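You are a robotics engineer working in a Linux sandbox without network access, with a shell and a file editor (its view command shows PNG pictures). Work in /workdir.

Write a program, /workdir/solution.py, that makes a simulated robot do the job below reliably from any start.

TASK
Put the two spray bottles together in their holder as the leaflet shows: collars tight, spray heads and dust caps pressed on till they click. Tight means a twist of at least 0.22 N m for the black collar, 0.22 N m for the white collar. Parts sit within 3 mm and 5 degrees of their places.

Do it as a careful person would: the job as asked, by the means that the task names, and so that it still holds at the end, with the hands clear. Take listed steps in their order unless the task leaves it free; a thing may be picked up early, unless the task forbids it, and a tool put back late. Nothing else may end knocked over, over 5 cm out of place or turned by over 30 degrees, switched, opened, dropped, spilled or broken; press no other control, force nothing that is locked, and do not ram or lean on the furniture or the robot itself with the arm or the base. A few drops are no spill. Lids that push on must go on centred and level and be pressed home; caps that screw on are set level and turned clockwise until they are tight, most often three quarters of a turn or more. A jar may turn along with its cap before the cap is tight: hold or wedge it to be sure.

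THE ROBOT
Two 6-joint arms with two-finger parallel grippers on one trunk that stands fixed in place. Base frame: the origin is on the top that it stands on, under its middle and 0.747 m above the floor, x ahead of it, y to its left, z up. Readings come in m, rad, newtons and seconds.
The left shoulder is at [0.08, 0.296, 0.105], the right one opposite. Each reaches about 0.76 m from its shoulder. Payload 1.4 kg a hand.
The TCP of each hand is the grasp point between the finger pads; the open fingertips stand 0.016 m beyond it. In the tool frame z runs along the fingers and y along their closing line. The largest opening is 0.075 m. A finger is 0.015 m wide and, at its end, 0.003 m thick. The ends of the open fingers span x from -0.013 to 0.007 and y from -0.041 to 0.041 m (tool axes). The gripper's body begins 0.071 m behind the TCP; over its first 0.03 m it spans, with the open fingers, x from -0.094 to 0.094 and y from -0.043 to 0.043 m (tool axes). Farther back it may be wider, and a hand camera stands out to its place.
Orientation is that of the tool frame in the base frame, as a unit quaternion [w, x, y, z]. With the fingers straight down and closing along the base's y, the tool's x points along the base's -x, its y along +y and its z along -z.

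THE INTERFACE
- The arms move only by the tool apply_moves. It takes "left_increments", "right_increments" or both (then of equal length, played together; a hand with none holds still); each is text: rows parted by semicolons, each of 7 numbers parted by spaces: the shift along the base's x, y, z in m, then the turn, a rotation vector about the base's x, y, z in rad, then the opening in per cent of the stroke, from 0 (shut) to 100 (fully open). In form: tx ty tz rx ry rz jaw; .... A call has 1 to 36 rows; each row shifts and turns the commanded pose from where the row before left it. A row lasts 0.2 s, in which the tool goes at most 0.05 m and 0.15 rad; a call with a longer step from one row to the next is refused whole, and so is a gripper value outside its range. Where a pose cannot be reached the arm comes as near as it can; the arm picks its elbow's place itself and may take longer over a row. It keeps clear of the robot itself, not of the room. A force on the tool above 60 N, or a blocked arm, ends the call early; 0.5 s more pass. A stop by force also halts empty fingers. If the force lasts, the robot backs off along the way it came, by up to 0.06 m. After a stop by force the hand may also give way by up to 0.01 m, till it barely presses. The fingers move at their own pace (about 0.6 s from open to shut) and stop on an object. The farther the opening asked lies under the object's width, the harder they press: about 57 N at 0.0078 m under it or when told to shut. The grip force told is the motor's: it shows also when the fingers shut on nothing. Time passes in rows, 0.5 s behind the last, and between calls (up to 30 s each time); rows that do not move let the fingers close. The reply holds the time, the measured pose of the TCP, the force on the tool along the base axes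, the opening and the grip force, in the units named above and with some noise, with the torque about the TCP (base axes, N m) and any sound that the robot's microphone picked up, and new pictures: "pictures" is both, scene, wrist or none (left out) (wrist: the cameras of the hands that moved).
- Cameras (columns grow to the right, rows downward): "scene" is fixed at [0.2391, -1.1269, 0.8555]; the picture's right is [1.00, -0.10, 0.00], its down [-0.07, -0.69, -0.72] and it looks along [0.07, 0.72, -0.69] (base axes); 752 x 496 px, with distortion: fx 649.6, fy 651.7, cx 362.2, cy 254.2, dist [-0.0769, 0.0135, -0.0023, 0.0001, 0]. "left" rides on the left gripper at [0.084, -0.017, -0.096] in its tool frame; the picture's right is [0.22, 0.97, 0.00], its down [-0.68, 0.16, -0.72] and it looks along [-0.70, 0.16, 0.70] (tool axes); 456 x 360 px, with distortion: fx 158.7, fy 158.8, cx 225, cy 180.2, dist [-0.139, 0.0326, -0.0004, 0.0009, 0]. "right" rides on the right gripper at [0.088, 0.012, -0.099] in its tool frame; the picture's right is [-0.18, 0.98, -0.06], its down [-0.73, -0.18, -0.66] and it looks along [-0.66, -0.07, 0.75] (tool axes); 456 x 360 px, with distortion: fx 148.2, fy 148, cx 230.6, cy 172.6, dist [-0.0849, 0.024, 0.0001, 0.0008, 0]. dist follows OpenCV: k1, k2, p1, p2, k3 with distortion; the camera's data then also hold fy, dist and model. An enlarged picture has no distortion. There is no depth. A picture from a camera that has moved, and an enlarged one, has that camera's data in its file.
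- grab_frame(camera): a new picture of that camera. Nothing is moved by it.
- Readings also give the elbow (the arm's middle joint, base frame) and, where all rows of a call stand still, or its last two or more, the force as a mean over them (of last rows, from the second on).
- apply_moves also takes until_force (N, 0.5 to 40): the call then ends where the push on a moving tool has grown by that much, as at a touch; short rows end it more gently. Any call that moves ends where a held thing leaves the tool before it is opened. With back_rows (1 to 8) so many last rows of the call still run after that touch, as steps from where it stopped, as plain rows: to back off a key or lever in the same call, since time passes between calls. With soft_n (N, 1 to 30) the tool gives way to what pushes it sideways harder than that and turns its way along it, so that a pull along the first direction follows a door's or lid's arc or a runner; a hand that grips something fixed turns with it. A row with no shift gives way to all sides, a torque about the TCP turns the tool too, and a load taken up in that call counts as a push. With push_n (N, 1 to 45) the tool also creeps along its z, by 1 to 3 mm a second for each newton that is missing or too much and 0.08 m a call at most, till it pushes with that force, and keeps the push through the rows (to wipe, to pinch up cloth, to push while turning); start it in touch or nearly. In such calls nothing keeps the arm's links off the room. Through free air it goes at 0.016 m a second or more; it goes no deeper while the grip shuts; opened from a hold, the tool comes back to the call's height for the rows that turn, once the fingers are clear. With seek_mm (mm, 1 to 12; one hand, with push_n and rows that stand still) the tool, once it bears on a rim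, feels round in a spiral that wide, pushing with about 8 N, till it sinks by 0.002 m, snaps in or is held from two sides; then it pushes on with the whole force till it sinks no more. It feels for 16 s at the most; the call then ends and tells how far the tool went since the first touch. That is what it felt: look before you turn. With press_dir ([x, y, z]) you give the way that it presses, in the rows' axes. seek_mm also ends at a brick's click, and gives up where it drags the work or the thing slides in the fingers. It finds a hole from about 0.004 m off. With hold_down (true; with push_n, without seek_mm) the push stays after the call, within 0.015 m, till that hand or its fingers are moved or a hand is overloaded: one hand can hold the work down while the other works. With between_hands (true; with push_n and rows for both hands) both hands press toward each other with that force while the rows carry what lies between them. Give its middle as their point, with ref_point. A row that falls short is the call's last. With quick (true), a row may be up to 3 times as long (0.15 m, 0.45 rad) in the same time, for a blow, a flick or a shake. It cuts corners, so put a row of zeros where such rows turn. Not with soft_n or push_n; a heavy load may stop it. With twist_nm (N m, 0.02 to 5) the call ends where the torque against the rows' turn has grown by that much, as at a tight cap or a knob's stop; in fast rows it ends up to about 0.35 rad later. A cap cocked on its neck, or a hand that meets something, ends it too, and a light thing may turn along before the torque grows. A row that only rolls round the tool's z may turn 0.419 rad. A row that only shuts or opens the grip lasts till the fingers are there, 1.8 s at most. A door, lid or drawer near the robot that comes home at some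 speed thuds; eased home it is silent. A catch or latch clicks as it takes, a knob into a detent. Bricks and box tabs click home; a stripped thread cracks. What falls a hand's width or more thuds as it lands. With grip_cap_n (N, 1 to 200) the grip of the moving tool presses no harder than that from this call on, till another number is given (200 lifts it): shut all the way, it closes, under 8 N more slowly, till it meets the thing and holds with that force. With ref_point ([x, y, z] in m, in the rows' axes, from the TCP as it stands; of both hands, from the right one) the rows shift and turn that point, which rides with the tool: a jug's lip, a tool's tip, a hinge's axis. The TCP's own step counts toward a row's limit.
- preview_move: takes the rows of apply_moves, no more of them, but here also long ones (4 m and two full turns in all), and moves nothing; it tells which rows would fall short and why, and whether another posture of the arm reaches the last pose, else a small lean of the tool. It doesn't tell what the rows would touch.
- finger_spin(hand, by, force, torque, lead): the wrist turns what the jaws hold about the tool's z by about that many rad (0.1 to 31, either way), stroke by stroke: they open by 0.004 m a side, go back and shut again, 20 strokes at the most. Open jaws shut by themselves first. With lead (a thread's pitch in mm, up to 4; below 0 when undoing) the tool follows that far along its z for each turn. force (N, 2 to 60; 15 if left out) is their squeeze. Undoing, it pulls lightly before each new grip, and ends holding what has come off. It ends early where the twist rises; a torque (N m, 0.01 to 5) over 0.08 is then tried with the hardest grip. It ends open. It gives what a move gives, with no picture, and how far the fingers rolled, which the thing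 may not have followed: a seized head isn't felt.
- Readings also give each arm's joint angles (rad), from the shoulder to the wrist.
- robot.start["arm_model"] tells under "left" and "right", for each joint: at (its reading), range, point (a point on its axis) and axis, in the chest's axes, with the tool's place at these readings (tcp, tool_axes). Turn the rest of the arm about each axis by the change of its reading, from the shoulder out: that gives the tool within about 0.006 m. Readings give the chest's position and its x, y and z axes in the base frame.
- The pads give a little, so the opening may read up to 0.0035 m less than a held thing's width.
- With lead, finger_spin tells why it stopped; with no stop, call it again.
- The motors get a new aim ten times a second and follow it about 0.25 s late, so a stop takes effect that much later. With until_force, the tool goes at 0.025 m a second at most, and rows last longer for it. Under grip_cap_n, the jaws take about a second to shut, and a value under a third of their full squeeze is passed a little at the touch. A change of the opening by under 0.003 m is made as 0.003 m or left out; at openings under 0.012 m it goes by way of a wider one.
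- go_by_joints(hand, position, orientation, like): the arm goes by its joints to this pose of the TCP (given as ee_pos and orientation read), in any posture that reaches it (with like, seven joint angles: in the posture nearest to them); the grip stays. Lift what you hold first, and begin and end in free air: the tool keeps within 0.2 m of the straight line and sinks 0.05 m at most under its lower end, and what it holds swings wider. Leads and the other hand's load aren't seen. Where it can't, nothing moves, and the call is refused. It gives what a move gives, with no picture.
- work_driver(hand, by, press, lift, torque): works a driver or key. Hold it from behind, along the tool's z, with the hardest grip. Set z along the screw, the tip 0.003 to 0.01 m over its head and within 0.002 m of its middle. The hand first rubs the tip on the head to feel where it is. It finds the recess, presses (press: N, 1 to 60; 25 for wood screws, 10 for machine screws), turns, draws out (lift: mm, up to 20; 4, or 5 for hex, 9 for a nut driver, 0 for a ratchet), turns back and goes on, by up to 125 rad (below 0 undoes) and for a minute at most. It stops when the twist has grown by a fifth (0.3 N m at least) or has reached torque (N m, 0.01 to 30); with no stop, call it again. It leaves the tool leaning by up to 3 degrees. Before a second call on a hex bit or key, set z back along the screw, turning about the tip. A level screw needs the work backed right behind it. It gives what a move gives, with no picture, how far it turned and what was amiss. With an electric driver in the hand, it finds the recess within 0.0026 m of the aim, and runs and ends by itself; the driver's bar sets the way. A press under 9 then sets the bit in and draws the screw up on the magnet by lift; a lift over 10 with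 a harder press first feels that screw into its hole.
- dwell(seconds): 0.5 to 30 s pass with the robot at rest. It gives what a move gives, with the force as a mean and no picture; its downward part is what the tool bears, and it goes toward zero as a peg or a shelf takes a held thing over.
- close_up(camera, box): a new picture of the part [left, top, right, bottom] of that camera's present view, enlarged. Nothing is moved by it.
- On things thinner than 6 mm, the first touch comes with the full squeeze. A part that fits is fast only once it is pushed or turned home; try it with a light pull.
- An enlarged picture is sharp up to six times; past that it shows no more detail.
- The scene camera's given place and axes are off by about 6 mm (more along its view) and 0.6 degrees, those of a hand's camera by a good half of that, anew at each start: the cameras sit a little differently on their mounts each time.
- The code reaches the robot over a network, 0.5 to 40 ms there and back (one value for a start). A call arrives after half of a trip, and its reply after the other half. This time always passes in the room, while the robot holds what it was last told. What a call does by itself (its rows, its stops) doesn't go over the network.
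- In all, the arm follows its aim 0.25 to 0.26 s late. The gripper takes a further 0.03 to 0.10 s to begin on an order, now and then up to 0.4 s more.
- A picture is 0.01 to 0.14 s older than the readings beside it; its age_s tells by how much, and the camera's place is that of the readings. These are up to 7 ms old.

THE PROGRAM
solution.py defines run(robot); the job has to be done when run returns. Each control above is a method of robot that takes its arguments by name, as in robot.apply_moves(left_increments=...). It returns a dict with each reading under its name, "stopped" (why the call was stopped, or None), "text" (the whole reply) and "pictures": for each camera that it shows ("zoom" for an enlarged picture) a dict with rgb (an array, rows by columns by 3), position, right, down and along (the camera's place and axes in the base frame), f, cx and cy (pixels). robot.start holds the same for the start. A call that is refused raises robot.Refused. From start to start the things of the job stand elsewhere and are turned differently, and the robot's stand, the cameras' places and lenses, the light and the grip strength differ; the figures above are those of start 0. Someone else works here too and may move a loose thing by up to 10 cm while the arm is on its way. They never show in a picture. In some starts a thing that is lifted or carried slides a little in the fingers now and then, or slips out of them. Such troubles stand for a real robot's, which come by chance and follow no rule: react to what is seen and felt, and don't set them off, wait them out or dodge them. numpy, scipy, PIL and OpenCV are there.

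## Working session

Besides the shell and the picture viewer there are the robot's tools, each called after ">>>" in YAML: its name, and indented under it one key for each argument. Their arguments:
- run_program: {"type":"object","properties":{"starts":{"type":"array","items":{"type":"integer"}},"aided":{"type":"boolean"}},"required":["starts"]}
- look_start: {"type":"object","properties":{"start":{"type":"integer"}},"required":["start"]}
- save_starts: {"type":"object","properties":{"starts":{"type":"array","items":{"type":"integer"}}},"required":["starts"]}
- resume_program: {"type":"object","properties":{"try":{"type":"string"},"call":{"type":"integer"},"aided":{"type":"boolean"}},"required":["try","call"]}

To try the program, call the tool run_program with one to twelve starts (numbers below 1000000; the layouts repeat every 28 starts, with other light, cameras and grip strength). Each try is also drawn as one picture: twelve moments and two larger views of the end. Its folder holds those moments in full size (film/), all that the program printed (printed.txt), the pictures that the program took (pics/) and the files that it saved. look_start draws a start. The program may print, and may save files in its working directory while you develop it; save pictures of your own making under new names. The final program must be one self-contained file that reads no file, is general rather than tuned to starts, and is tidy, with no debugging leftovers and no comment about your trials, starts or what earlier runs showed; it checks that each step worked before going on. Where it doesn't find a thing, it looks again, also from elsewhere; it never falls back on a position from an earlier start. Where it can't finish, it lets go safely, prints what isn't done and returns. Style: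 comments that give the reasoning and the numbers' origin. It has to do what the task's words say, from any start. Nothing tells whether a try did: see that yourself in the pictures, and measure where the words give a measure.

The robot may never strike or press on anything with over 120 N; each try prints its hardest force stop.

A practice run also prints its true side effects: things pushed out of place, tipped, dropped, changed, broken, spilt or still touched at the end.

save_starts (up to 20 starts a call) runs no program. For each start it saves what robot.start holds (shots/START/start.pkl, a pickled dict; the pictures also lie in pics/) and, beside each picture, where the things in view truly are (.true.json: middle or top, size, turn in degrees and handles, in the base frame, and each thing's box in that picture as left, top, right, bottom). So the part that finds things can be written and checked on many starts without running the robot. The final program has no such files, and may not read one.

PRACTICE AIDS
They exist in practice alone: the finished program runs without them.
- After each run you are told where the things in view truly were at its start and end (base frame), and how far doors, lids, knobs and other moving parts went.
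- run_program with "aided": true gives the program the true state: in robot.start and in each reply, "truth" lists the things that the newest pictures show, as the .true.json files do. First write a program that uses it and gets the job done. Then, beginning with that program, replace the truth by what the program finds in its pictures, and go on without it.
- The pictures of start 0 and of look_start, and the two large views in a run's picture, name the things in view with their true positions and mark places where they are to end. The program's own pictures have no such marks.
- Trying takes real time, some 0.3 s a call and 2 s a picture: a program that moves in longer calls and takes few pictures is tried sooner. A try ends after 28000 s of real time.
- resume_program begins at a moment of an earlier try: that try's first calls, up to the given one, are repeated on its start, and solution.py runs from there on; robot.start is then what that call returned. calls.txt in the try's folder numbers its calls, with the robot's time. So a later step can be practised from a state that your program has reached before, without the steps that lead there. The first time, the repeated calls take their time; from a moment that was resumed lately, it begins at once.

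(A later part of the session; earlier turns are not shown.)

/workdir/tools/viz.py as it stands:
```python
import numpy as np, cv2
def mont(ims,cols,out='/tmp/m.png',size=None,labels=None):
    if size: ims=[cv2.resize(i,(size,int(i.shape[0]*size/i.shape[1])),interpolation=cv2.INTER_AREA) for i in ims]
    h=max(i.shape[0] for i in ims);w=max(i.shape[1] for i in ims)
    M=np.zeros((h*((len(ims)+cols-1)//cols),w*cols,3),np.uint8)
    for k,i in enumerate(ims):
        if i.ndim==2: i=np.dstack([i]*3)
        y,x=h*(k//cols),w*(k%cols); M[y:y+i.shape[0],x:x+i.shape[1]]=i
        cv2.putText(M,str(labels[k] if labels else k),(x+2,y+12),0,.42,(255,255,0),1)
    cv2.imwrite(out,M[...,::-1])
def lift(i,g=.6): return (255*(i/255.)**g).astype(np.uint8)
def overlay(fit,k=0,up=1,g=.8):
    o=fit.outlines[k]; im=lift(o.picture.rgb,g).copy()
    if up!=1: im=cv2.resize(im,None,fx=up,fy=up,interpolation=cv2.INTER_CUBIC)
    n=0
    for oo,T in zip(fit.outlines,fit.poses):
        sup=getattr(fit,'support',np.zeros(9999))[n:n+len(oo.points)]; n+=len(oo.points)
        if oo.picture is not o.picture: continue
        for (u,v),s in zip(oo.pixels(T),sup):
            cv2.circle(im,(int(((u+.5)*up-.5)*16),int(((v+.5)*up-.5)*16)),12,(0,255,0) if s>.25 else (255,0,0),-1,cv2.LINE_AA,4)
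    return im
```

```bash
cd /workdir && cat src/80_survey.py
```

```text
# ---------------------------------------------------------------------------------------------
# The survey: the holder, the leaflet and the arms' calibration.
# ---------------------------------------------------------------------------------------------

TALLEST_PART = 0.12    # the pumps in their rack


class Survey:
    def __init__(self, robot):
        self.robot, self.room, self.random = robot, Room(), np.random.default_rng(0)
        self.worker, self.helper = (Arm(robot, side, self.room) for side in ("left", "right"))
        self.scene = Picture(robot.start["pictures"]["scene"])
        self.room.widen(self.scene.eye[:3, 3])
        self.shapes = self.usual_shapes = make_shapes(1.0)
        self.holder, self.leaflet = self.add("holder"), self.add("leaflet")
        self.holder_pictures = []

    def add(self, name):
        self.room.things.append(Thing(name, self.shapes.get(name.split()[-1])))
        return self.room.things[-1]

    def arms_by_distance(self, point):
        return sorted(self.room.arms, key=lambda arm: norm(arm.links.foot - point))

    def scene_look(self, points):
        picture = close_up(self.robot, "scene", self.scene, carry(inverse(self.scene.eye), points))
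        return picture and self.room.locate(picture, picture.told)

    def place_leaflet(self, pictures, least):
        place, scale, evidence = find_leaflet(pictures, self.random)
        trace("leaflet", evidence, place[:2, 3], scale)
        if evidence > least:
            self.leaflet.shape, self.leaflet.pose = Leaflet(scale), place
        elif self.room.unseen > Leaflet.HEIGHT:
            self.leaflet.pose = None

    def view(self, arm, target, near, far):
        """Bring the arm's camera to see the target; False if it cannot get there."""
        q, _ = arm.viewpoints(target, near, far, 0.015)
        return arm.try_travel(sorted(q, key=lambda q: norm(q - arm.joints) + self.random.uniform()))

    def fit_holder(self, picture, guess, turns, reach):
        """The holder, at its usual size, in all six degrees of freedom; None if the picture does not show it."""
        if picture is None:
            return None
        shape, expected = self.usual_shapes["holder"], inverse(picture.eye) @ guess
        blockers = self.room.blockers(picture, [self.holder])
        guesses = [pose(expected[:3, :3] @ about(2, turn), expected[:3, 3] * far) for turn in turns for far in (0.94, 1, 1.06)]
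        fit = best_fit(Fit([(picture, shape, blockers)], lambda x: [nudged(T, x)], [0.03] * 3 + [0.1] * 3, reaches=(14, 10, 7, 4, 2.5))
                       for _, T in likely_places(picture, shape, guesses, blockers, reach, 4))
        trace("holder", fit)
        return fit if fit and fit.score > 0.5 and fit.share > 0.4 else None

    def spot_holder(self, picture, look):
        for spot in wooden_spots(picture, 0.02, [], [0.2, 0], 0.7):
            region = spot + box_corners((-0.1, 0.1), (-0.1, 0.1), (0,))
            fit = self.fit_holder(look(region), upright(spot * [1, 1, 0]), np.arange(18) * math.pi / 18, 0.04)
            if fit:
                T = picture.eye @ fit.poses[0]
                return upright(T[:3, 3] * [1, 1, 0], math.atan2(T[1, 0], T[0, 0]))
        return None

    def find_holder(self):
        """With the scene camera if it can see the holder, else from above with the hand cameras."""
        room = self.room
        self.place_leaflet([room.locate(self.scene, self.scene.told)], 1.2)
        for arm in room.arms:
            arm.rise(room.unseen + 0.04)
        self.scene = room.locate(Picture(self.robot.grab_frame(camera="scene")["pictures"]["scene"]), self.scene.told)
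        self.place_leaflet([self.scene], 1.2)
        self.holder.pose = self.spot_holder(self.scene, self.scene_look)
        targets = [carry(self.leaflet.pose, [0, -0.22, 0])] * 2 if self.leaflet.pose is not None else []
        targets += [arm.links.foot + [ahead, aside, 0] for ahead, aside in ((0.25, 0), (0.2, 0.15), (0.2, -0.15)) for arm in room.arms]
        for target in targets:
            arm = self.arms_by_distance(target)[0]
            if self.holder.pose is None and self.view(arm, target, 0.4, 0.65):
                self.holder.pose = self.spot_holder(arm.glance(), arm.look)
        if self.holder.pose is None:
            raise Trouble("the holder is nowhere to be seen")
        self.worker, self.helper = self.arms_by_distance(self.holder.middle)
        room.widen(self.holder.middle, 0.3)    # the kit and the leaflet lie round the holder

    def sight_holder(self, arm, views, near, far):
        """Measure the arm against the holder from postures as unlike each other as may be."""
        calibration, tried = arm.calibration, [view[0] for view in arm.calibration.hand_views]
        for _ in range(2 * views + 2):
            count = len(calibration.hand_views)
            if count >= views:
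                return
            q, eyes = arm.viewpoints(self.holder.middle, near, far, 0.02 if self.room.unseen else 0.035)
            q = q[self.room.in_sight(self.holder, self.holder.middle, eyes)]
            novelty = norm((q[:, None] - tried) * [1.5, 1.5, 1.5, 1, 1, 0.5]).min(1) if tried else 0
            if not arm.try_travel(q[np.argsort(0.3 * norm(q - arm.joints) - novelty)]):
                continue
            tried.append(arm.q)
            reach = 0.07 if count == 0 else 0.04 if count < 3 else 0.02
            picture = arm.look(surround(self.holder.shape, self.holder.pose, 0.7 * reach))
            fit = self.fit_holder(picture, self.holder.pose, (-1.5 * reach, 0, 1.5 * reach), reach)
            if fit:
                calibration.hand_views.append((arm.q, arm.lag, fit.poses[0], Calibration.weight(fit, 0.2 * MM, 0.001)))
                calibration.solve()
                self.holder_pictures.append((picture, fit.poses[0]))
                beside = carry(fit.poses[0], heading(np.arange(40) * math.pi / 20) * [0.125, 0.085, 0])
                colours = np.log(sample(picture.smooth, picture.project(beside)) + 4)
                arm.table_warmths += list(colours[picture.sees(beside) & (np.ptp(colours, axis=1) < GREY)] @ [1, 0, -1])
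                if arm is self.worker:
                    self.holder.pose = calibration.holder
        if len(calibration.hand_views) < 0.6 * views:
            raise Trouble(f"the {arm.side} camera does not get to see the holder")

    def sight_fingers(self, arm):
        """Measure where the camera sits against the fingers, at three openings."""
        views = []
        for opening in (0.02, 0.045, STROKE):
            arm.grip(opening)
            span = opening / 2 + 0.012
            picture = arm.look(carry(arm.tool, box_corners((-0.012, 0.015), (-span, span), (-0.02, 0.02))))
            picture.masks = []
            views.append((picture, Fingers(arm.opening), []))
        fit = best_fit(Fit(views, lambda x: [nudged(T, x)] * 3, [0.006] * 3 + [0.01] * 3, reaches=(14, 10, 6, 4, 2.5))
                       for _, T in likely_places(*views[0][:2], [inverse(arm.calibration.mount)], [], 0.012, 2))
        trace("fingers", fit, between(inverse(arm.calibration.mount), fit.poses[0]) * 1e3)
        if fit.score > 0.4:
            arm.calibration.finger_views.append((fit.poses[0], Calibration.weight(fit, 0.15 * MM, 0.01)))
            arm.calibration.solve()

    def sight_leaflet(self, sightings, target):
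        """Add a view to the sightings, and place the leaflet by all of them. Once it is found, its ends are viewed in turn."""
        arm = self.worker
        if self.leaflet.pose is not None:
            target = carry(self.leaflet.pose, [0.13 * (-1) ** len(sightings), 0.06, 0.1])
        if self.view(arm, target, 0.35, 0.7):
            sightings.append((arm.glance(), arm.q, arm.lag))
        for picture, q, lag in sightings:
            picture.eye = arm.calibration.tool(q, lag) @ arm.calibration.mount
        self.place_leaflet([self.scene] + [picture for picture, _, _ in sightings], 2.2)

    def calibrate_worker(self):
        """First from above the leaflet's height; once the leaflet is measured, also from lower down."""
        arm, room, sightings = self.worker, self.room, []
        arm.calibration = Calibration(arm.links, arm.calibration.told_mount, self.holder.pose)
        self.sight_holder(arm, 3, 0.35, 0.6)
        for x, y in ((0, 0.3), (0, -0.3), (0.3, 0), (-0.3, 0)) * 2:
            if self.leaflet.pose is None or len(sightings) < 2:
                self.sight_leaflet(sightings, carry(self.holder.pose, [x, y, 0.1]))
        if self.leaflet.pose is None:
            raise Trouble("the leaflet is nowhere to be seen")
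        room.widen(carry(self.leaflet.pose, self.leaflet.shape.corners))
        ring = self.holder.middle + 0.45 * heading(np.arange(24) * math.pi / 12)
        room.widen(ring[carry(inverse(self.leaflet.pose), ring)[:, 1] < 0])    # the work place, before the leaflet
        room.widen(arm.links.foot - [0.1, 0, 0], 0.22)    # the robot stands at the table's open side
        room.unseen = TALLEST_PART
        for views in (4, 7, 10):
            self.sight_fingers(arm)
            self.sight_holder(arm, views, 0.18, 0.38)
            self.sight_leaflet(sightings, None)
        self.scale = arm.calibration.scale
        self.shapes = make_shapes(self.scale)
        self.holder.shape = self.shapes["holder"]
        # The other arm takes the holder as measured here, so that both share one table frame.
        self.helper.calibration = Calibration(self.helper.links, self.helper.calibration.told_mount, self.holder.pose,
                                              holder=([0] * 3, [1e-5] * 3), scale=([self.scale], [1e-5]))

    def park(self, arm):
        """Fold an arm up, as far as may be from where the other one works."""
        q = self.random.uniform([-2.4, -0.6, 1.0, 0.3, 1.4, -0.2], [2.4, 0.5, 2.0, 1.45, 1.7, 0.2], (1500, 6))
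        q = q[(arm.slack(q) > 0.05) & (arm.ball_gaps(q, arm.opening).min(-1) > 0.03) & (arm.links.tool(q)[:, 2, 3] > 0.2)]
        other = next(other for other in self.room.arms if other is not arm)
        work = [self.holder.middle] + [thing.middle for thing in self.room.placed() if thing.kind in self.shapes]
        near = np.exp([[-rod_distance(link * [1, 1, 0], other.links.foot, place).min(-1) / 0.07
                        for link in arm.balls(q, arm.opening)[1]] for place in work])
        in_the_way = (3 * near[0] + near.max(0)).sum(0)    # every way leads to the holder, so that counts most
        if not arm.try_travel(q[np.argsort(0.03 * norm(q - arm.joints) + in_the_way)][::4]):
            raise Trouble(f"the {arm.side} arm cannot get out of the way")

    def employ(self, arm):
        """Let this arm be the one that works; the first time, it has to be measured."""
        if arm is self.worker:
            return
        self.park(self.worker)
        if len(arm.calibration.hand_views) < 6:
            for views, far in ((3, 0.55), (6, 0.45), (9, 0.4)):
                self.sight_fingers(arm)
                self.sight_holder(arm, views, 0.45 * far, far)
        self.worker, self.helper = arm, self.worker
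```

```bash
cd /workdir && cat src/70_planner.py && cat tools/mock.py && cat /tmp/a.py
```

```text
# ---------------------------------------------------------------------------------------------
# Keeping clear. The arm is a set of spheres (x, y, z, radius in mm), sized from pictures of it.
# ---------------------------------------------------------------------------------------------

FINGER_BALLS = np.array([(6, 1, 14.5, 1.5), (-5, 1, 14.5, 1.5), (5, 2, 3, 2.5), (-13, 2, 3, 2.5), (4, 4, -12, 4),
                         (-10, 4, -12, 4), (-25, 4, -12, 4), (1, 8, -29, 7), (-17, 8, -29, 7), (-35, 8, -29, 7),
                         (-2, 12, -45, 10), (-25, 12, -45, 10), (-48, 12, -45, 10), (-3, 20, -62, 14),
                         (-32, 20, -62, 14), (-62, 18, -62, 14), (-90, 18, -64, 13)]) * MM
FINGERTIPS = [side * len(FINGER_BALLS) + ball for side in (0, 1) for ball in range(4)]
BODY_BALLS = np.array([(x, y, -85, 17) for x in (-5, -45, -85) for y in (-33, 0, 33)] + [(-85, 0, -108, 18)]
                      + [(-44, 0, z, 33) for z in (-115, -150, -185)]) * MM
WRIST_BALLS = np.array([(55, 0, -74, 42), (40, 0, -35, 38), (0, 0, 0, 48)]) * MM
FOREARM_BALLS = np.array([(0, 0, 0, 55), (50, 0, 50, 48), (100, 0, 60, 38), (150, 0, 60, 38), (200, 0, 60, 38)]) * MM
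UPPER_ARM_BALLS = np.array([(0, 0, 130, 40), (0, 0, 170, 40), (0, 0, 210, 40)]) * MM
MAST_BALLS = np.array([(-140 * s, 0, 110 + 410 * s, 26) for s in np.linspace(0, 1, 16)]
                      + [(-140, 0, 560, 28), (-115, 0, 640, 75)]) * MM
GRIPPER_BODY = hull(box_corners((-0.1, 0.012), (-0.075, 0.075), (-0.2, -0.045)))
GRIPPER_SHADE = hull(box_corners((-0.1, 0.018), (-0.065, 0.065), (-0.2, 0.02)))    # with the open fingers and a border
CEILING = 0.68       # a shelf hangs over the table a little above the mast's head
ELBOW_BACK = -1.25   # rad; how far the shoulder may lean back, for work right at the arm's foot


class Room:
    """What the arms must keep clear of."""

    def __init__(self):
        mast = Turned(1, [(0, 0, 0), (50, 0, 0), (50, 100, 0), (0, 100, 0)], [(50, 0, 45), (40, 45, 100)], 9)
        self.things, self.arms = [Thing("mast", mast, np.eye(4))], []
        self.unseen = 0.3    # things not yet found may stand this high; the leaflet is the tallest
        self.inside, self.walls = np.zeros((0, 2)), None

    def widen(self, centres, radius=0.0):
        """Take discs as lying inside the room. Walls are straight, so none cuts their convex hull."""
        rims = np.reshape(centres, (-1, 1, 3)) + np.reshape(radius, (-1, 1, 1)) * heading(np.arange(12) * math.pi / 6)
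        outline = ConvexHull(np.vstack([self.inside, rims.reshape(-1, 3)[:, :2]]))
        self.inside, self.walls = outline.points[outline.vertices], outline.equations

    def placed(self, but=()):
        return [thing for thing in self.things if thing.pose is not None and thing not in but]

    def gaps(self, points, ignore=()):
        """Distance of points (a list of them) from the things and arms, counted up to 0.15 m."""
        gap = np.full(len(points), 0.15)
        groups = [(centres, radii + 0.012)    # the robot keeps its arms apart by a margin of its own
                  for arm in self.arms if arm not in ignore for centres, radii in zip(*arm.balls(arm.joints, arm.opening)[1:])]
        for centres, radii in groups + [(MAST_BALLS[:, :3], MAST_BALLS[:, 3])]:
            middle = centres.mean(0)
            near = np.flatnonzero(cdist(points, [middle])[:, 0] < gap + (norm(centres - middle) + radii).max())
            gap[near] = np.minimum(gap[near], (cdist(points[near], centres) - radii).min(1))
        for thing in self.placed(ignore):
            size = norm(thing.shape.corners - thing.shape.middle).max()
            near = np.flatnonzero(cdist(points, [thing.middle])[:, 0] < gap + size)
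            gap[near] = np.minimum(gap[near], thing.shape.distance(carry(inverse(thing.pose), points[near])))
        return gap

    def locate(self, picture, eye, own=None):
        """Note in a picture where it was taken from, and what the arms hide in it."""
        balls = MAST_BALLS
        for arm in self.arms:
            _, centres, radii = arm.balls(arm.joints, arm.opening)
            skip = 2 * (arm is own)
            balls = np.vstack([balls, np.column_stack([np.vstack(centres[skip:]), np.concatenate(radii[skip:])])])
        balls = np.column_stack([carry(inverse(eye), balls[:, :3]), balls[:, 3]])
        picture.eye, picture.balls = eye, balls[norm(balls[:, :3]) > 1.3 * balls[:, 3]]    # the mast's head may be the eye
        return picture

    def in_sight(self, thing, point, eyes):
        """From which of the camera poses nothing else stands before this point of the thing."""
        return ~hidden(eyes[:, :3, 3], point, [moved_hull(h, other.pose) for other in self.placed([thing]) for h in other.shape.hulls])

    def blockers(self, picture, but=(), grow=-0.5 * MM):
        to_camera = inverse(picture.eye)
        return [moved_hull(h, to_camera @ thing.pose, grow) for thing in self.placed(but) for h in thing.shape.hulls]


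class Arm(Hand):
    """A hand that knows the room round it."""

    def __init__(self, robot, side, room):
        super().__init__(robot, side)
        self.room, self.random, self.table_warmths = room, np.random.default_rng(0), []
        foot = Thing(side + " foot", Blocks(1, [(80, 206, 0, 22, 0), (72, 72, 22, 145, 0)], [], 50), upright(self.links.foot))
        _, centres, radii = self.balls(self.joints, self.opening)
        room.widen(np.vstack(centres), np.concatenate(radii))
        room.widen(carry(foot.pose, foot.shape.corners))
        room.things.append(foot)
        room.arms.append(self)

    def masks(self):
        return [moved_hull(h, inverse(self.calibration.mount), 0.5 * MM) for h in Fingers(self.opening).hulls + [GRIPPER_BODY]]

    def framed(self, picture):
        calibration = self.calibration
        # The camera's axes are told to a digit more than the tool's quaternion.
        fine = self.links.joints(pose((picture.told @ inverse(calibration.told_mount))[:3, :3], self.read[:3, 3]))
        if np.abs(fine - self.q).max() < 0.02:
            self.q = fine
        picture.masks = self.masks()
        if self.table_warmths:
            picture.table_warmth = np.median(self.table_warmths)
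        return self.room.locate(picture, self.tool @ calibration.mount, self)

    def glance(self):
        return self.framed(Picture(self.robot.grab_frame(camera=self.side)["pictures"][self.side]))

    def look(self, points):
        """A close-up of points in the table frame, or None if they are out of view."""
        picture = close_up(self.robot, self.side, self.whole, carry(inverse(self.tool @ self.calibration.mount), points))
        return picture and self.framed(picture)

    def tool_balls(self, opening, load):
        fingers = FINGER_BALLS + [0, opening / 2, 0, 0]
        mount = self.calibration.mount
        camera = mount[:3, 3] - 0.013 * mount[:3, 2]
        stalk = [(*(camera + share * (np.array([-0.02, 0, -0.125]) - camera)), 0.01) for share in (0.3, 0.6)]
        return np.vstack([fingers, fingers * [1, -1, 1, 1], BODY_BALLS, [(*camera, 0.02)], stalk, *load])

    def balls(self, q, opening, load=()):
        """For true joint angles: the links' frames, and centres and radii of the spheres, the hand's first."""
        F = [self.calibration.stand @ frame for frame in self.links.frames(q)]
        groups = [(F[5], self.tool_balls(opening, load)), (F[3], WRIST_BALLS), (F[2], FOREARM_BALLS), (F[1], UPPER_ARM_BALLS)]
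        return F, [carry(frame, balls[:, :3]) for frame, balls in groups], [balls[:, 3] for _, balls in groups]

    def ball_gaps(self, q, opening, load=(), ignore=()):
        """For true joint angles: the gap of each sphere."""
        F, centres, radii = self.balls(q, opening, load)
        points, room = np.concatenate(centres, -2), self.room
        gap = room.gaps(points.reshape(-1, 3), [self, *ignore]).reshape(points.shape[:-1])
        gap = np.minimum(gap, points[..., 2] - room.unseen * (norm(points[..., :2] - self.links.foot[:2]) > 0.13))
        gap = np.minimum(gap, CEILING - points[..., 2])
        # The room's known outline is no wall itself, so the usual margin is not kept from it.
        gap = np.minimum(gap, 0.03 - (points[..., :2] @ room.walls[:, :2].T + room.walls[:, 2]).max(-1)) - np.concatenate(radii)
        # The hand against its own shoulder, upper arm and the near half of the forearm. These places
        # are known far better than the room's, so the gaps count threefold.
        own = gap[..., :len(radii[0])]
        for frame, a, b, radius in [(F[1], [0, -0.015, 0], [0, 0.015, 0], 0.046), (F[1], [0, 0, 0.04], [0, 0, UPPER_ARM], 0.04),
                                    (F[2], [0.05, 0, 0.06], [0.18, 0, 0.06], 0.035)]:
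            own[:] = np.minimum(own, 3 * (rod_distance(centres[0], carry(frame, [a]), carry(frame, [b])) - radius - radii[0]))
        return gap

    def slack(self, q):
        """The room that the joints have left at true angles q (rad). A nearly straight elbow leaves none for corrections."""
        posture = np.minimum(q[..., 1] - ELBOW_BACK, 0.4 * (q[..., 2] - 0.44))
        return np.minimum(self.links.slack(self.calibration.reading(q)), np.nan_to_num(posture))

    def leeway(self, q):
        """About how far the tool can be turned (rad). With the wrist bent far aside, a small turn takes much of the slack."""
        return self.slack(q) * np.nan_to_num(np.sin(q[..., 4]))

    def route(self, start, goal, opening, load, margin):
        """Waypoints (true joint angles) between which the joints may move evenly, or None."""
        ends, random = np.array([start, goal]), self.random
        end_gaps = self.ball_gaps(ends, opening, load)

        def advance(a, b):
            """How far the arm gets from a towards b, and whether that is all the way."""
            way = np.linspace(a, b, 3 + int(np.abs(b - a).max() / 0.03))
            # Next to either end a sphere may be as close as it is there; the demand grows on the way.
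            away = np.abs(way[1:, None] - ends).max(-1)
            needed = np.minimum((end_gaps - MM + 1.2 * margin * away[..., None]).min(1), margin)
            clear = (self.ball_gaps(way[1:], opening, load) > needed).all(-1)
            return (b, True) if clear.all() else (way[int(0.8 * clear.argmin())], False)

        def search():
            """Grow a tree of ways from each end until they meet."""
            trees = [[[start]], [[goal]]]
            for number in range(400):
                spread = random.uniform(0.1, min(0.3 + 0.01 * number, 1))
                target = (start + random.beta(0.6, 0.6) * (goal - start)
                          + spread * (random.normal(size=6) * [0.7, 0.7, 0.7, 0.7, 0.4, 0.7] - [0, 0.5, 0.3, 0, 0, 0]))
                if self.slack(target) < 0.02:
                    continue
                for tree in trees[::1 if number % 2 else -1]:
                    nearest = min(tree, key=lambda way: norm(way[-1] - target))
                    target, met = advance(nearest[-1], target)
                    tree.append(nearest + [target])
                if met:
                    return trees[0][-1] + trees[1][-1][-2::-1]
            return None

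        if advance(start, goal)[1]:
            return [start, goal]
        ways = [way for way in (search(), search(), search()) if way]
        if not ways:
            return None
        way = min(ways, key=lambda way: norm(np.diff(way, axis=0)).sum())
        for _ in range(25):
            i, j = np.sort(random.choice(len(way) - 1, 2, replace=False))
            a, b = (way[k] + random.uniform() * (way[k + 1] - way[k]) for k in (i, j))
            if advance(a, b)[1]:
                way = way[:i + 1] + [a, b] + way[j + 1:]
        return way

    def timed(self, waypoints, speed):
        """Joint angles row by row: speed (m/s) at the tool at most, eased at both ends."""
        fine = np.vstack([np.linspace(a, b, 40) for a, b in zip(waypoints, waypoints[1:])])
        tools = self.links.tool(fine)
        steps = between(tools[:-1], tools[1:])
        rows = np.max([norm(steps[:, :3]) / (speed * ROW_SECONDS), norm(steps[:, 3:]) / 0.14,
                       np.abs(np.diff(fine, axis=0)).max(1) / 0.16], 0)
        clock = np.concatenate([[0], np.cumsum(rows + 1e-9)])
        pace = np.array([0.3, 0.7] + [1.0] * max(math.ceil(clock[-1] - 2), 0) + [0.7, 0.3])
        return np.column_stack([np.interp(np.cumsum(pace) / pace.sum() * clock[-1], clock, joint) for joint in fine.T])

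    def sweep(self, waypoints, speed):
        if (np.abs(between(self.aim, self.read)) > 2 * MOST_BIAS).any():    # in free air the tool should be at its aim
            self.renew_aim()
        self.follow(self.timed(waypoints, speed))

    def try_travel(self, goals, load=(), speed=0.2):
        """Go to the first of a few goals (true joint angles) to which there is a clear way; False if none."""
        for margin in (0.025, 0.012):
            for goal in goals[:3]:
                way = self.route(self.joints, goal, max(self.opening, self.asked_opening), load, margin)
                if way:
                    trace("margin", margin) if margin < 0.02 else None
                    self.sweep(way, speed)
                    return True
        return False

    def travel(self, goal, load=(), speed=0.2):
        if not (self.slack(goal) > 0 and self.try_travel([goal], load, speed)):
            raise Trouble(f"there is no clear way for the {self.side} arm")

    def rise(self, height):
        """Take the TCP straight up, which needs no map. The tool tips outward as far as the wrist demands."""
        T, tips = self.tool, np.linspace(0, 1.2, 61)
        tipped = rot(np.outer(tips, heading(self.joints[0] - math.pi / 2))) @ T[:3, :3]

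        def way_up(aside):
            way = []
            for step in [aside / 2 + UP * 0.002] + [aside + UP * up for up in np.arange(0.005, max(height - T[2, 3], 0) + 0.03, 0.02)]:
                q = self.calibration.joints(pose(tipped, T[:3, 3] + step))
                way += list(q[(self.slack(q) > 0.02) & (tips >= step[2])][:1])
            return way

        def clearance(way, ignore=()):
            _, centres, radii = self.balls(np.array(way), self.opening)
            gaps = self.room.gaps(centres[0].reshape(-1, 3), [self, *ignore]).reshape(len(way), -1) - radii[0]
            return gaps.min(1)

        # The leaflet overhangs, so a hand right beside it steps aside first.
        asides = [np.zeros(3)] + [far * heading(k * math.pi / 4) for far in (0.015, 0.03) for k in range(8)]
        ways = list(filter(None, map(way_up, asides)))
        if not ways:
            raise Trouble(f"the {self.side} hand cannot go up")
        if clearance(ways[0], [thing for thing in self.room.things if thing.kind != "leaflet"]).min() < 0.03:
            ways.sort(key=lambda way: np.exp(-clearance(way) / 0.005).mean())
        self.sweep([self.joints] + ways[0], 0.12)

    def viewpoints(self, target, near, far, margin=0.02):
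        """True joint angles from which the camera sees the target beyond the fingertips, and its poses there."""
        bearing = math.atan2(*(target - self.links.foot)[1::-1])
        # Any way that the hand can be turned, with the target anywhere in the picture.
        turns = self.links.tool(self.random.uniform([bearing - 1.4, 0, 0.8, 0.6, 0.6, -2], [bearing + 1.4, 0, 3.3, 0.6, 2.55, 2], (4000, 6)))
        away = self.random.uniform(near, far, len(turns))
        local = self.whole.rays(self.random.uniform(45, self.whole.size - 45, (len(turns), 2))) * away[:, None]
        tools = pose(turns[:, :3, :3], target) @ upright(-carry(self.calibration.mount, local))
        q, eyes = self.calibration.joints(tools), tools @ self.calibration.mount
        good = (eyes[:, 2, 3] - target[2] > 0.5 * away) & (local[:, 2] > 0.57 * away) & (self.slack(q) > 0.05)
        good &= (q[:, 1] > -0.7) & (np.abs(q[:, 4] - math.pi / 2) < 1)
        good = np.flatnonzero(good & ~hidden(local, np.zeros(3), [moved_hull(GRIPPER_SHADE, inverse(self.calibration.mount))]))[:600]
        good = good[self.ball_gaps(q[good], self.opening).min(-1) > margin]
        return q[good], eyes[good]


# kinematic mock robot (no physics, pictures = flat grey); for planning tests only
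class Mock:
    Refused=ValueError
    def __init__(s,n):
        s.start=start_of(n);s.L={k:Links(s.start['arm_model'][k]) for k in('left','right')}
        s.T={k:L.tool(L.from_readings(s.start['arm_model'][k]['at'])) for k,L in s.L.items()};s.w={k:.075 for k in s.L};s.t=0;s.calls=0
        s.M={k:inverse(s.T[k])@Picture(s.start['pictures'][k]).told for k in s.L}
    def reply(s):
        r={'stopped':None,'text':''}
        for k,L in s.L.items():
            q=(L.joints(s.T[k])-L.zero)*L.sign;assert np.isfinite(q).all()
            r.update({k+'_ee_pos':s.T[k][:3,3],k+'_orientation':Rotation.from_matrix(s.T[k][:3,:3]).as_quat()[[3,0,1,2]],k+'_joint angles':np.insert(q,2,0),k+'_width':s.w[k],k+'_wrist_force':[0,0,0],k+'_torque':[0,0,0],k+'_gripper_force':0})
        return r
    def apply_moves(s,**o):
        for k in s.L:
            for row in o.get(k+'_increments','').split(';') if k+'_increments' in o else ():
                v=np.array(row.split(),float);assert norm(v[:3])<=.05 and norm(v[3:6])<=.15;s.T[k]=nudged(s.T[k],v);s.w[k]=v[6]*.00075;s.t+=.2
        s.t+=.5;s.calls+=1;return s.reply()
    def grab_frame(s,camera):
        d=dict(s.start['pictures'][camera])
        if camera!='scene':
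            C=s.T[camera]@s.M[camera];d.update(position=C[:3,3],right=C[:3,0],down=C[:3,1],along=C[:3,2])
        return {'pictures':{camera:d}}
    def close_up(s,camera,box): return {'pictures':{'zoom':s.grab_frame(camera)['pictures'][camera]}}
exec(open('/workdir/tools/lib.py').read());exec(open('/workdir/tools/mock.py').read())
H=pickle.load(open('data/holders.pkl','rb'))
trace=lambda *a:None
for n in range(28):
    job=Survey(Mock(n)); room=job.room
    job.place_leaflet([room.locate(job.scene, job.scene.told)], 1.2)
    for arm in room.arms: arm.rise(room.unseen + 0.04)
    h=H[n] if not isinstance(H[n],tuple) else H[n][0]
    hp=np.asarray(h); hp=hp[:3,3] if hp.ndim==2 else hp
    arm=job.arms_by_distance(hp)[0]
    c=lambda t: len(job.arms_by_distance(t)[0].viewpoints(t,.4,.65,.015)[0])
    T=[arm.links.foot+[a,b,0] for a,b in ((0.25, 0), (0.2, 0.15), (0.2, -0.15))]
    o=[c(t) for t in T]
    if job.leaflet.pose is not None:
        t=carry(job.leaflet.pose,[0,-.22,0]); o+=['leaf',c(t)]
        room.widen(carry(job.leaflet.pose, job.leaflet.shape.corners)); o+=['wide',c(t),[c(t) for t in T],carry(inverse(job.leaflet.pose),hp)[:2]]
    print(n,arm.side,'%.1f'%arm.q[0],(hp-arm.links.foot)[:2],*o)
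```

```bash
cd /workdir && cat src/88_screwing.py && cat src/90_assembly.py
```

```text
# ---------------------------------------------------------------------------------------------
# Screwing a collar tight. A bottle turns freely in its socket, and the other arm cannot reach it
# there. So the worker starts the thread and lifts the bottle by its collar; between the arms the
# helper takes it from below and turns it, and the worker puts it back.
# ---------------------------------------------------------------------------------------------

TIGHT = 0.22           # N m, from the task
OVERLAP = 0.026        # how far the helper's fingertips reach up the bottle
HELPER_STANDOFF = 0.07
ROLL = 1.3             # rad to either side of the roll joint's middle, which has 2.06


def firmest(twists):
    """The greatest twist that two readings in a row bear out."""
    return max([(a + b) / 2 for a, b in zip(twists, twists[1:])], default=0.0)


def tight_enough(twists):
    """Half as much again as is asked; or 0.9 rad past snug, for by then the collar only turns between the pads."""
    return firmest(twists) > 1.5 * TIGHT or len(twists) > 18


class Screwing(Seating):
    def turn_on(self, kit):
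        """Turn the held collar clockwise as far as the arm can. A push of 10 N keeps the bottle from turning along."""
        arm, point, turns = self.worker, carry(self.grip, UP * HOLDS["collar"].height), BEARINGS[:13]
        centre = carry(arm.tool, point)
        tools = upright(centre - np.outer(turns, UP * LEAD), -turns) @ shifted(arm.tool, -centre)
        able = np.isfinite(self.awkwardness(arm, self.held, tools, self.width + 0.008, HOLDS["bottle"].lift, 0.1).cumsum())
        if able.sum() < 2:
            raise Trouble(f"the arm has no room to turn the {self.held.name}")
        trace("thread", able.sum())
        tools = tools[able]
        stations = [(tools[0], 3), (tools[0], 7)] + [(T, 10) for T in (tools[0], *tools, tools[-1])] + [(tools[-1], 5), (tools[-1], 0)]
        arm.follow(np.array([arm.bearing_down(T, force, point) for T, force in stations]))
        kit.turned = turns[able][-1]

    def lift_by_collar(self, kit):
        """Raise the held collar. If the bottle comes along, it counts as the held part from then on."""
        bottle = kit["bottle"]
        self.worker.grip(0, grip_cap_n=200)
        self.landing = self.worker.tool
        if not self.has_caught(kit, HOLDS["bottle"].lift):
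            kit.turned, bottle.shape = 0.0, self.shapes["bottle"]
            return False
        self.measure_held()
        self.held, self.grip = bottle, self.grip @ upright(-UP * self.rise(kit, "collar"))
        self.landing = bottle.pose = kit["pump"].pose = None
        self.done.discard(bottle)
        self.note_turn(kit, DEG)
        return True

    def note_turn(self, kit, angle):
        """The held bottle has been screwed that much farther into its collar."""
        before = self.rise(kit, "collar")
        kit.turned = min(kit.turned + angle, THREAD)
        self.grip = self.grip @ upright(UP * (before - self.rise(kit, "collar")))
        self.held.shape = closed_bottle(self.scale, self.rise(kit, "collar") / self.scale / MM)

    def start_thread(self, kit):
        """Get the bottle to hang from its collar in the worker's hand."""
        collar = kit["collar"]
        if collar is not self.held and (kit.turned or kit.lies_under(collar.pose) and self.is_seated(kit, "collar")):
            self.seize_in_place(collar, self.seat(kit, "collar"))
            if self.lift_by_collar(kit):
                return
        elif collar is not self.held:
            self.fetch(collar, self.seat(kit, "collar"))
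        for _ in range(3):
            self.insert(kit)
            self.turn_on(kit)
            if self.lift_by_collar(kit):
                return
        raise Trouble(f"the {collar.name} does not take the thread")

    def helper_poses(self, bottle, rolls, standoff=0.0):
        """The helper's tool on the axis of a bottle at that pose, for angles of its roll joint."""
        T = bottle @ upright(UP * (OVERLAP - FINGERTIP - standoff))
        level = unit(np.cross(UP, T[..., :3, 2]))
        return pose(np.stack([np.cross(level, T[..., :3, 2]), level, T[..., :3, 2]], -1), T[..., :3, 3]) @ upright([0, 0, 0], rolls)

    def meeting_cost(self, places):
        """For poses of the held bottle: low is good, as is room for both arms. Above 10 if they cannot meet there."""
        worker, helper = self.worker, self.helper
        stations = [(worker, places @ inverse(self.grip), self.load())]
        stations += [(helper, self.helper_poses(places, roll, standoff), ())
                     for roll, standoff in ((0, HELPER_STANDOFF), (0, 0), (ROLL / 2, 0), (-ROLL / 2, 0), (ROLL, 0), (-ROLL, 0))]
        joints = [arm.calibration.joints(tools) for arm, tools, _ in stations]
        # The helper needs more than the worker, as it may be uncalibrated; but it can do without the ends of its roll.
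        leeways = np.array([arm.leeway(q) for (arm, _, _), q in zip(stations, joints)]).T - [0.03, 0.06, 0.06, 0.06, 0.06, 0, 0]
        spare, gap = leeways.min(1), np.full(len(places), -0.2)
        able = np.flatnonzero(spare > 0)[:1500]
        gap[able] = np.min([arm.ball_gaps(q[able], STROKE, load, [worker]).min(-1)
                            for (arm, _, load), q in zip(stations, joints)], 0) - 0.025
        return np.where(gap > 0, 2 * places[:, 2, 3], 10) + 4 * np.maximum(0.2 - spare, 0) + 12 * np.maximum(0.025 - gap, 0)

    def present(self):
        """Hold the bottle out, about level, between the arms."""
        def places(choices):
            """A choice: x, y, z, then the axis' bearing and slope, and the turn about it."""
            return pose(about(2, choices[:, 3]) @ about(1, choices[:, 4]) @ about(2, choices[:, 5]), choices[:, :3])

        towards = math.copysign(math.pi / 2, self.worker.links.foot[1])
        found = [cheapest(lambda choices: self.meeting_cost(places(choices)), [0.13, -0.15, low, towards - 0.5, 1.15, -math.pi],
                          [0.41, 0.15, high, towards + 0.5, 2.0, math.pi], 7000, self.random)
                 for low, high in ((0.12, 0.28), (0.28, 0.5))]    # beside the leaflet, or over it
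        best, costs = min(found, key=lambda pair: pair[1][0])
        trace("present", costs[[0, -1]], best[0])
        goals = self.worker.calibration.joints(places(best) @ inverse(self.grip))[costs < 10]
        if not self.worker.try_travel(goals[::10], self.load(), 0.15):
            raise Trouble("there is no room for the hands to meet")

    def sight_presented(self, guess, reach):
        """Where the helper's camera sees the bottle. Its readings are off, but by the same wherever it goes nearby."""
        shape, picture = self.held.shape, self.helper.look(surround(self.held.shape, guess, reach))
        if picture is None:
            raise Trouble(f"the {self.helper.side} camera does not face the {self.held.name}")
        expected = inverse(picture.eye) @ guess
        middle = carry(expected, shape.middle)
        guesses = [pose(expected[:3, :3] @ rot([a, b, 0]), middle) @ upright(-shape.middle) for a in (-3 * reach, 0, 3 * reach) for b in (-3 * reach, 0, 3 * reach)]
        fit = best_fit(Fit([(picture, shape, [])], lambda x: [nudged(T, x)], [reach] * 3 + [4 * reach] * 3, reaches=(14, 10, 7, 4, 2.5))
                       for _, T in likely_places(picture, shape, guesses, [], reach, 4))
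        trace("presented", fit, fit and between(guess, picture.eye @ fit.poses[0]) * 1e3)
        if not fit or fit.score < 0.25:
            raise Trouble(f"the {self.helper.side} camera does not see the {self.held.name}")
        return picture.eye @ fit.poses[0]

    def roll_range(self, seen):
        """From and to which roll the helper can follow the bottle's axis."""
        rolls = np.linspace(-ROLL, ROLL, 21)
        rolls = rolls[self.helper.leeway(self.helper.calibration.joints(self.helper_poses(seen, rolls))) > 0.05]
        if len(rolls) < 6:
            raise Trouble(f"the {self.helper.side} hand has no room to turn the {self.held.name}")
        return rolls[0], rolls[-1]

    def roll_helper(self, seen, start, end):
        helper = self.helper
        rolls = np.linspace(start, end, 2 + int(abs(end - start) / 0.13))
        helper.follow(np.array([helper.joints_for(T) for T in self.helper_poses(seen, rolls)]))

    def stroke(self, seen, start, end, twists):
        """Turn the bottle from one roll of the helper to another, or until it is tight. Returns the roll at the end.

        twists gathers the readings from the moment that the collar is snug; the thread alone takes 0.05 N m.
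        """
        worker, helper, roll = self.worker, self.helper, start
        while roll < end - 0.03 and not tight_enough(twists):
            roll = min(roll + (0.05 if twists else 0.26), end)
            reply = helper.line(nudged(self.helper_poses(seen, roll, (start - roll) * LEAD), helper.bias))
            worker.note(reply)
            if reply["stopped"]:
                raise Trouble(f"the turn was stopped ({reply['stopped']})")
            # Friction adds to the driving arm's reading what it takes from the other's, so the mean is fair.
            twist = (worker.torque @ self.grip[:3, 2] - helper.torque[2]) / 2
            trace("twist", roll, twist, worker.torque @ self.grip[:3, 2], worker.force, worker.opening * 1e3)
            if max(twists[-4:] + [twist]) > 0.13:
                twists.append(twist)
            elif firmest(twists) < TIGHT:
                twists.clear()
        return roll

    def tighten(self, kit):
        """With the helper, screw the held bottle into its collar; True if it has got tight."""
        helper, bottle, twists, roll = self.helper, self.held, [], 0.0
        self.present()
        self.measure_held()
        bottle.pose = seen = self.held_pose    # on the map for as long as the helper has to keep clear of it
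        was_held_at = carry(self.grip, UP * self.rise(kit, "collar"))
        helper.asked_opening = STROKE
        helper.travel(helper.calibration.joints(self.helper_poses(seen, 0, HELPER_STANDOFF)))
        way_in = [helper.joints]
        try:
            for reach, standoff in ((0.04, 0.045), (0.012, 0)):
                seen = self.sight_presented(seen, reach)
                helper.settle(self.helper_poses(seen, 0, standoff), 0.002)
                way_in.append(helper.joints)
            for _ in range(10):
                start, end = self.roll_range(seen)
                self.roll_helper(seen, roll, start)
                roll, seen = start, self.sight_presented(seen, 0.008)
                helper.settle(self.helper_poses(seen, roll), 0.0012)
                helper.grip(0, grip_cap_n=200)
                roll = self.stroke(seen, start, end, twists)
                self.note_turn(kit, THREAD if firmest(twists) > TIGHT else roll - start)
                helper.grip(STROKE)
                self.measure_held()
                # A collar that has crept far between the pads had better be put back and taken anew.
                if tight_enough(twists) or norm(carry(self.grip, UP * self.rise(kit, "collar")) - was_held_at) > 0.006:
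                    break
        finally:
            helper.grip(STROKE)
            with suppress(Trouble):
                if roll:
                    self.roll_helper(seen, roll, 0)
            helper.sweep([helper.joints, *way_in[::-1]], 0.08)
            self.park(helper)
            bottle.pose = None
        print(f"{kit['collar'].name}: turned with {firmest(twists):.2f} N m")
        return firmest(twists) > TIGHT + 0.03    # the readings' noise


# ---------------------------------------------------------------------------------------------
# The job: the leaflet's steps in their order, each for both bottles, and each checked.
# ---------------------------------------------------------------------------------------------

STEPS = ("bottle", "pump", "collar", "head", "cap")
MOST_TRIES = 6    # for one part


class Assembly(Screwing):
    def __init__(self, robot):
        super().__init__(robot)
        self.done, self.tries, self.presses = set(), Counter(), Counter()

    def fit(self, kit, kind):
        part = kit[kind]
        if self.held not in (part, None):
            self.free_hand()
        if kind == "collar":
            self.start_thread(kit)
            return self.tighten(kit)
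        self.worker.clicked = False
        if not kit.lies_under(part.pose):    # one that was left on its seat may only lack the press
            if part is not self.held:
                self.fetch(part, self.seat(kit, kind))
            place = self.insert(kit)
            self.release()
            part.pose = place
        if not is_small(part):
            return self.is_seated(kit, kind)
        if not self.worker.clicked:
            self.press_home(kit, part)
        return True

    def back_out(self):
        """After trouble, take the held part clear of its seat. Returns whether it is still in the hand and free."""
        arm, part = self.worker, self.held
        kit, part.pose = self.kit_of(part), None
        arm.grip(0)
        if not kit.lies_under(self.held_pose):
            return arm.opening > 0.003
        # Over a socket, fingers that have lost their part may have shut on what stands there.
        if not self.grips_it():
            return False
        if is_small(part) and self.landing is not None:    # it might take the bottle along
            arm.pursue(self.landing)
            return False
        short = self.seat(kit, part.kind)[2, 3] + HOLDS[part.kind].lift - self.held_pose[2, 3]
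        arm.pursue(shifted(arm.tool, UP * max(short, 0)))
        return True

    def free_hand(self):
        """Leave the worker empty and raised. What it still holds is set down, not dropped."""
        arm, part = self.worker, self.held
        with suppress(Trouble):
            if part and self.back_out():
                self.set_down(self.free_places(part, 30, 0.3))
        if self.held:
            kit, part.pose, self.held = self.kit_of(part), self.held_pose, None
            arm.relax()
            arm.grip(self.width + 0.008)
            if kit.lies_under(part.pose):
                part.pose = self.seat(kit, part.kind)
            else:
                self.lose(part)
        arm.rise(0.14)

    def review(self):
        """See whether the bottles, and the pumps that nothing covers yet, are still in their places."""
        for kit in self.kits:
            bare = not kit.turned and not kit.lies_under(kit["collar"].pose)
            for part in [kit["bottle"]] + [kit["pump"]] * bare:
                if part in self.done and not (kit["bottle"] in self.done and self.is_seated(kit, part.kind)):
                    self.done.discard(part)
                    self.lose(part)

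    def recover(self):
        """A part that is still well in the hand gets a second go. Otherwise take a fresh look at things."""
        if not (self.held and self.tries[self.held] < 2 and self.back_out() and self.grips_it() and self.measure_held()):
            self.free_hand()
            self.review()

    def next_step(self):
        """The first one that is not done. Those of a kit end at a part that has been given up."""
        first = [(kit, kind) for kit in self.kits for kind in [kind for kind in STEPS if kit[kind] not in self.done][:1]]
        return min(((kit, kind) for kit, kind in first if self.tries[kit[kind]] < MOST_TRIES),
                   key=lambda step: STEPS.index(step[1]), default=None)

    def prepare(self):
        self.find_holder()
        self.calibrate_worker()
        self.park(self.helper)
        self.sight_fingers(self.helper)
        self.take_stock()

    def assemble(self):
        while step := self.next_step():
            kit, kind = step
            self.tries[kit[kind]] += 1
            trace_step(self, kit, kind)
            try:
                if self.fit(kit, kind):
                    self.done.add(kit[kind])
                    self.tries[kit[kind]] -= 1
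                if not self.next_step():
                    self.review()
            except (Trouble, self.robot.Refused) as trouble:
                print(f"{kit[kind].name}: {trouble}")
                trace("TROUBLE", tru(kit[kind].name))
                with suppress(Trouble):
                    self.recover()


def run(robot):
    job = Assembly(robot)
    try:
        job.prepare()
        job.assemble()
    except (Trouble, robot.Refused) as trouble:
        print(f"Cannot go on: {trouble}")
    with suppress(Trouble):
        job.free_hand()
        job.worker.rise(0.22)
    undone = [name for names in KITS for name in names if name not in {part.name for part in job.done}]
    print("Not done: " + ", ".join(undone) if undone else "Both spray bottles are together.")
```

```bash
cd /workdir && ls runs/039_start229/ck_* runs/039_start248/ck_* | tr '\n' ' '; echo; grep -nE "present|no clear way|no room|margin|STEP|step" runs/039_start229/printed.txt | cut -c1-220 | head -60
```

```text
runs/039_start229/ck_bottle0_124.pkl runs/039_start229/ck_bottle0_516.pkl runs/039_start229/ck_bottle1_165.pkl runs/039_start229/ck_bottle1_583.pkl runs/039_start229/ck_bottle1_653.pkl runs/039_start229/ck_bottle1_741.pkl runs/039_start229/ck_bottle1_828.pkl runs/039_start229/ck_bottle1_872.pkl runs/039_start229/ck_bottle1_919.pkl runs/039_start229/ck_cap0_996.pkl runs/039_start229/ck_collar0_362.pkl runs/039_start229/ck_collar1_538.pkl runs/039_start229/ck_collar1_631.pkl runs/039_start229/ck_collar1_723.pkl runs/039_start229/ck_collar1_809.pkl runs/039_start229/ck_collar1_854.pkl runs/039_start229/ck_collar1_897.pkl runs/039_start229/ck_head0_943.pkl runs/039_start229/ck_pump0_213.pkl runs/039_start229/ck_pump1_273.pkl runs/039_start229/ck_pump1_301.pkl runs/039_start248/ck_bottle0_148.pkl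 runs/039_start248/ck_bottle0_450.pkl runs/039_start248/ck_bottle0_590.pkl runs/039_start248/ck_bottle0_637.pkl runs/039_start248/ck_bottle0_682.pkl runs/039_start248/ck_bottle0_730.pkl runs/039_start248/ck_bottle0_769.pkl runs/039_start248/ck_bottle1_1170.pkl runs/039_start248/ck_bottle1_1172.pkl runs/039_start248/ck_bottle1_1196.pkl runs/039_start248/ck_bottle1_1317.pkl runs/039_start248/ck_bottle1_189.pkl runs/039_start248/ck_cap1_1385.pkl runs/039_start248/ck_cap1_1399.pkl runs/039_start248/ck_cap1_1410.pkl runs/039_start248/ck_cap1_1421.pkl runs/039_start248/ck_cap1_1676.pkl runs/039_start248/ck_collar0_402.pkl runs/039_start248/ck_collar0_472.pkl runs/039_start248/ck_collar0_615.pkl runs/039_start248/ck_collar0_663.pkl runs/039_start248/ck_collar0_708.pkl runs/039_start248/ck_collar0_751.pkl runs/039_start248/ck_collar1_1048.pkl runs/039_start248/ck_collar1_1243.pkl runs/039_start248/ck_collar1_793.pkl runs/039_start248/ck_head1_1343.pkl runs/039_start248/ck_pump0_266.pkl runs/039_start248/ck_pump1_330.pkl 
235:#413 present [0.88 1.01] [ 0.28 -0.06  0.34 -1.59  1.31  1.27]
237:#417 presented [f94 s0.68 sh1.00] [ 2.33  3.13  2.83 -3.15 -0.83 -2.41]
238:#420 presented [f95 s0.61 sh1.00] [ 0.09  0.35 -0.2  -2.06  0.44  1.34]
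239:#426 presented [f96 s0.52 sh1.00] [  0.5   -0.11  -0.01 -15.25   0.87   1.77]
251:#446 presented [f98 s0.58 sh1.00] [ 0.54 -1.32  0.46  2.01 -0.97 -3.15]
263:#464 presented [f100 s0.55 sh1.00] [ 2.48 -2.39  0.85  2.3  -2.61 -8.7 ]
275:#482 presented [f102 s0.58 sh1.00] [  0.6   -1.46   2.49  -1.47  -6.17 -21.16]
287:#499 presented [f104 s0.57 sh1.00] [  1.47  -0.51  -0.78  -3.61  -3.67 -12.63]
339:#579 present [1.3  1.34] [ 0.21 -0.05  0.2  -1.64  1.4   0.66]
341:white collar: there is no clear way for the left arm
383:#649 present [1.29 1.36] [ 0.21 -0.05  0.2  -1.63  1.4   0.71]
385:white collar: there is no clear way for the left arm
439:#737 present [1.35 1.4 ] [ 0.21 -0.04  0.22 -1.64  1.38  0.94]
441:white collar: there is no clear way for the left arm
496:#824 present [1.27 1.34] [ 0.21 -0.05  0.21 -1.64  1.4   0.37]
498:white collar: there is no clear way for the left arm
527:#868 present [1.28 1.35] [ 0.21 -0.05  0.21 -1.64  1.39  0.42]
529:white collar: there is no clear way for the left arm
557:#915 present [1.26 1.33] [ 0.22 -0.05  0.2  -1.58  1.39  0.43]
559:white collar: there is no clear way for the left arm
```

```bash
cd /workdir && cat exp/full.py | head -120; cat tools/lib.py
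```

```text
run=guarded(run)
import glob,sys,pickle,time,json
sys.path.insert(0,'/workdir/tools')
for _f in sorted(glob.glob('/workdir/src/[0-9]*.py')): exec(compile(open(_f).read(),_f,'exec'))
exec(open('/workdir/tools/dev.py').read()); _D.save=False
from viz import mont,lift,overlay
np.set_printoptions(precision=3,suppress=True,linewidth=200)
def truth_of(n):
    T={}
    for f in glob.glob(f'/workdir/shots/{n}/pics/*.true.json'):
        for t in json.load(open(f))['things']: T[t['name']]=t
    return T
def start_of(n): return pickle.load(open(f'/workdir/shots/{n}/start.pkl','rb'))
SHOTS=list(range(32))+[56,57,84,85]
def load_survey(path):
    d=undump(path);S=d[0] if isinstance(d,tuple) else d
    for a in S.room.arms:
        o=a.calibration
        if 'skew' not in o.value: o.value['skew']=np.zeros(1)
    return d
```

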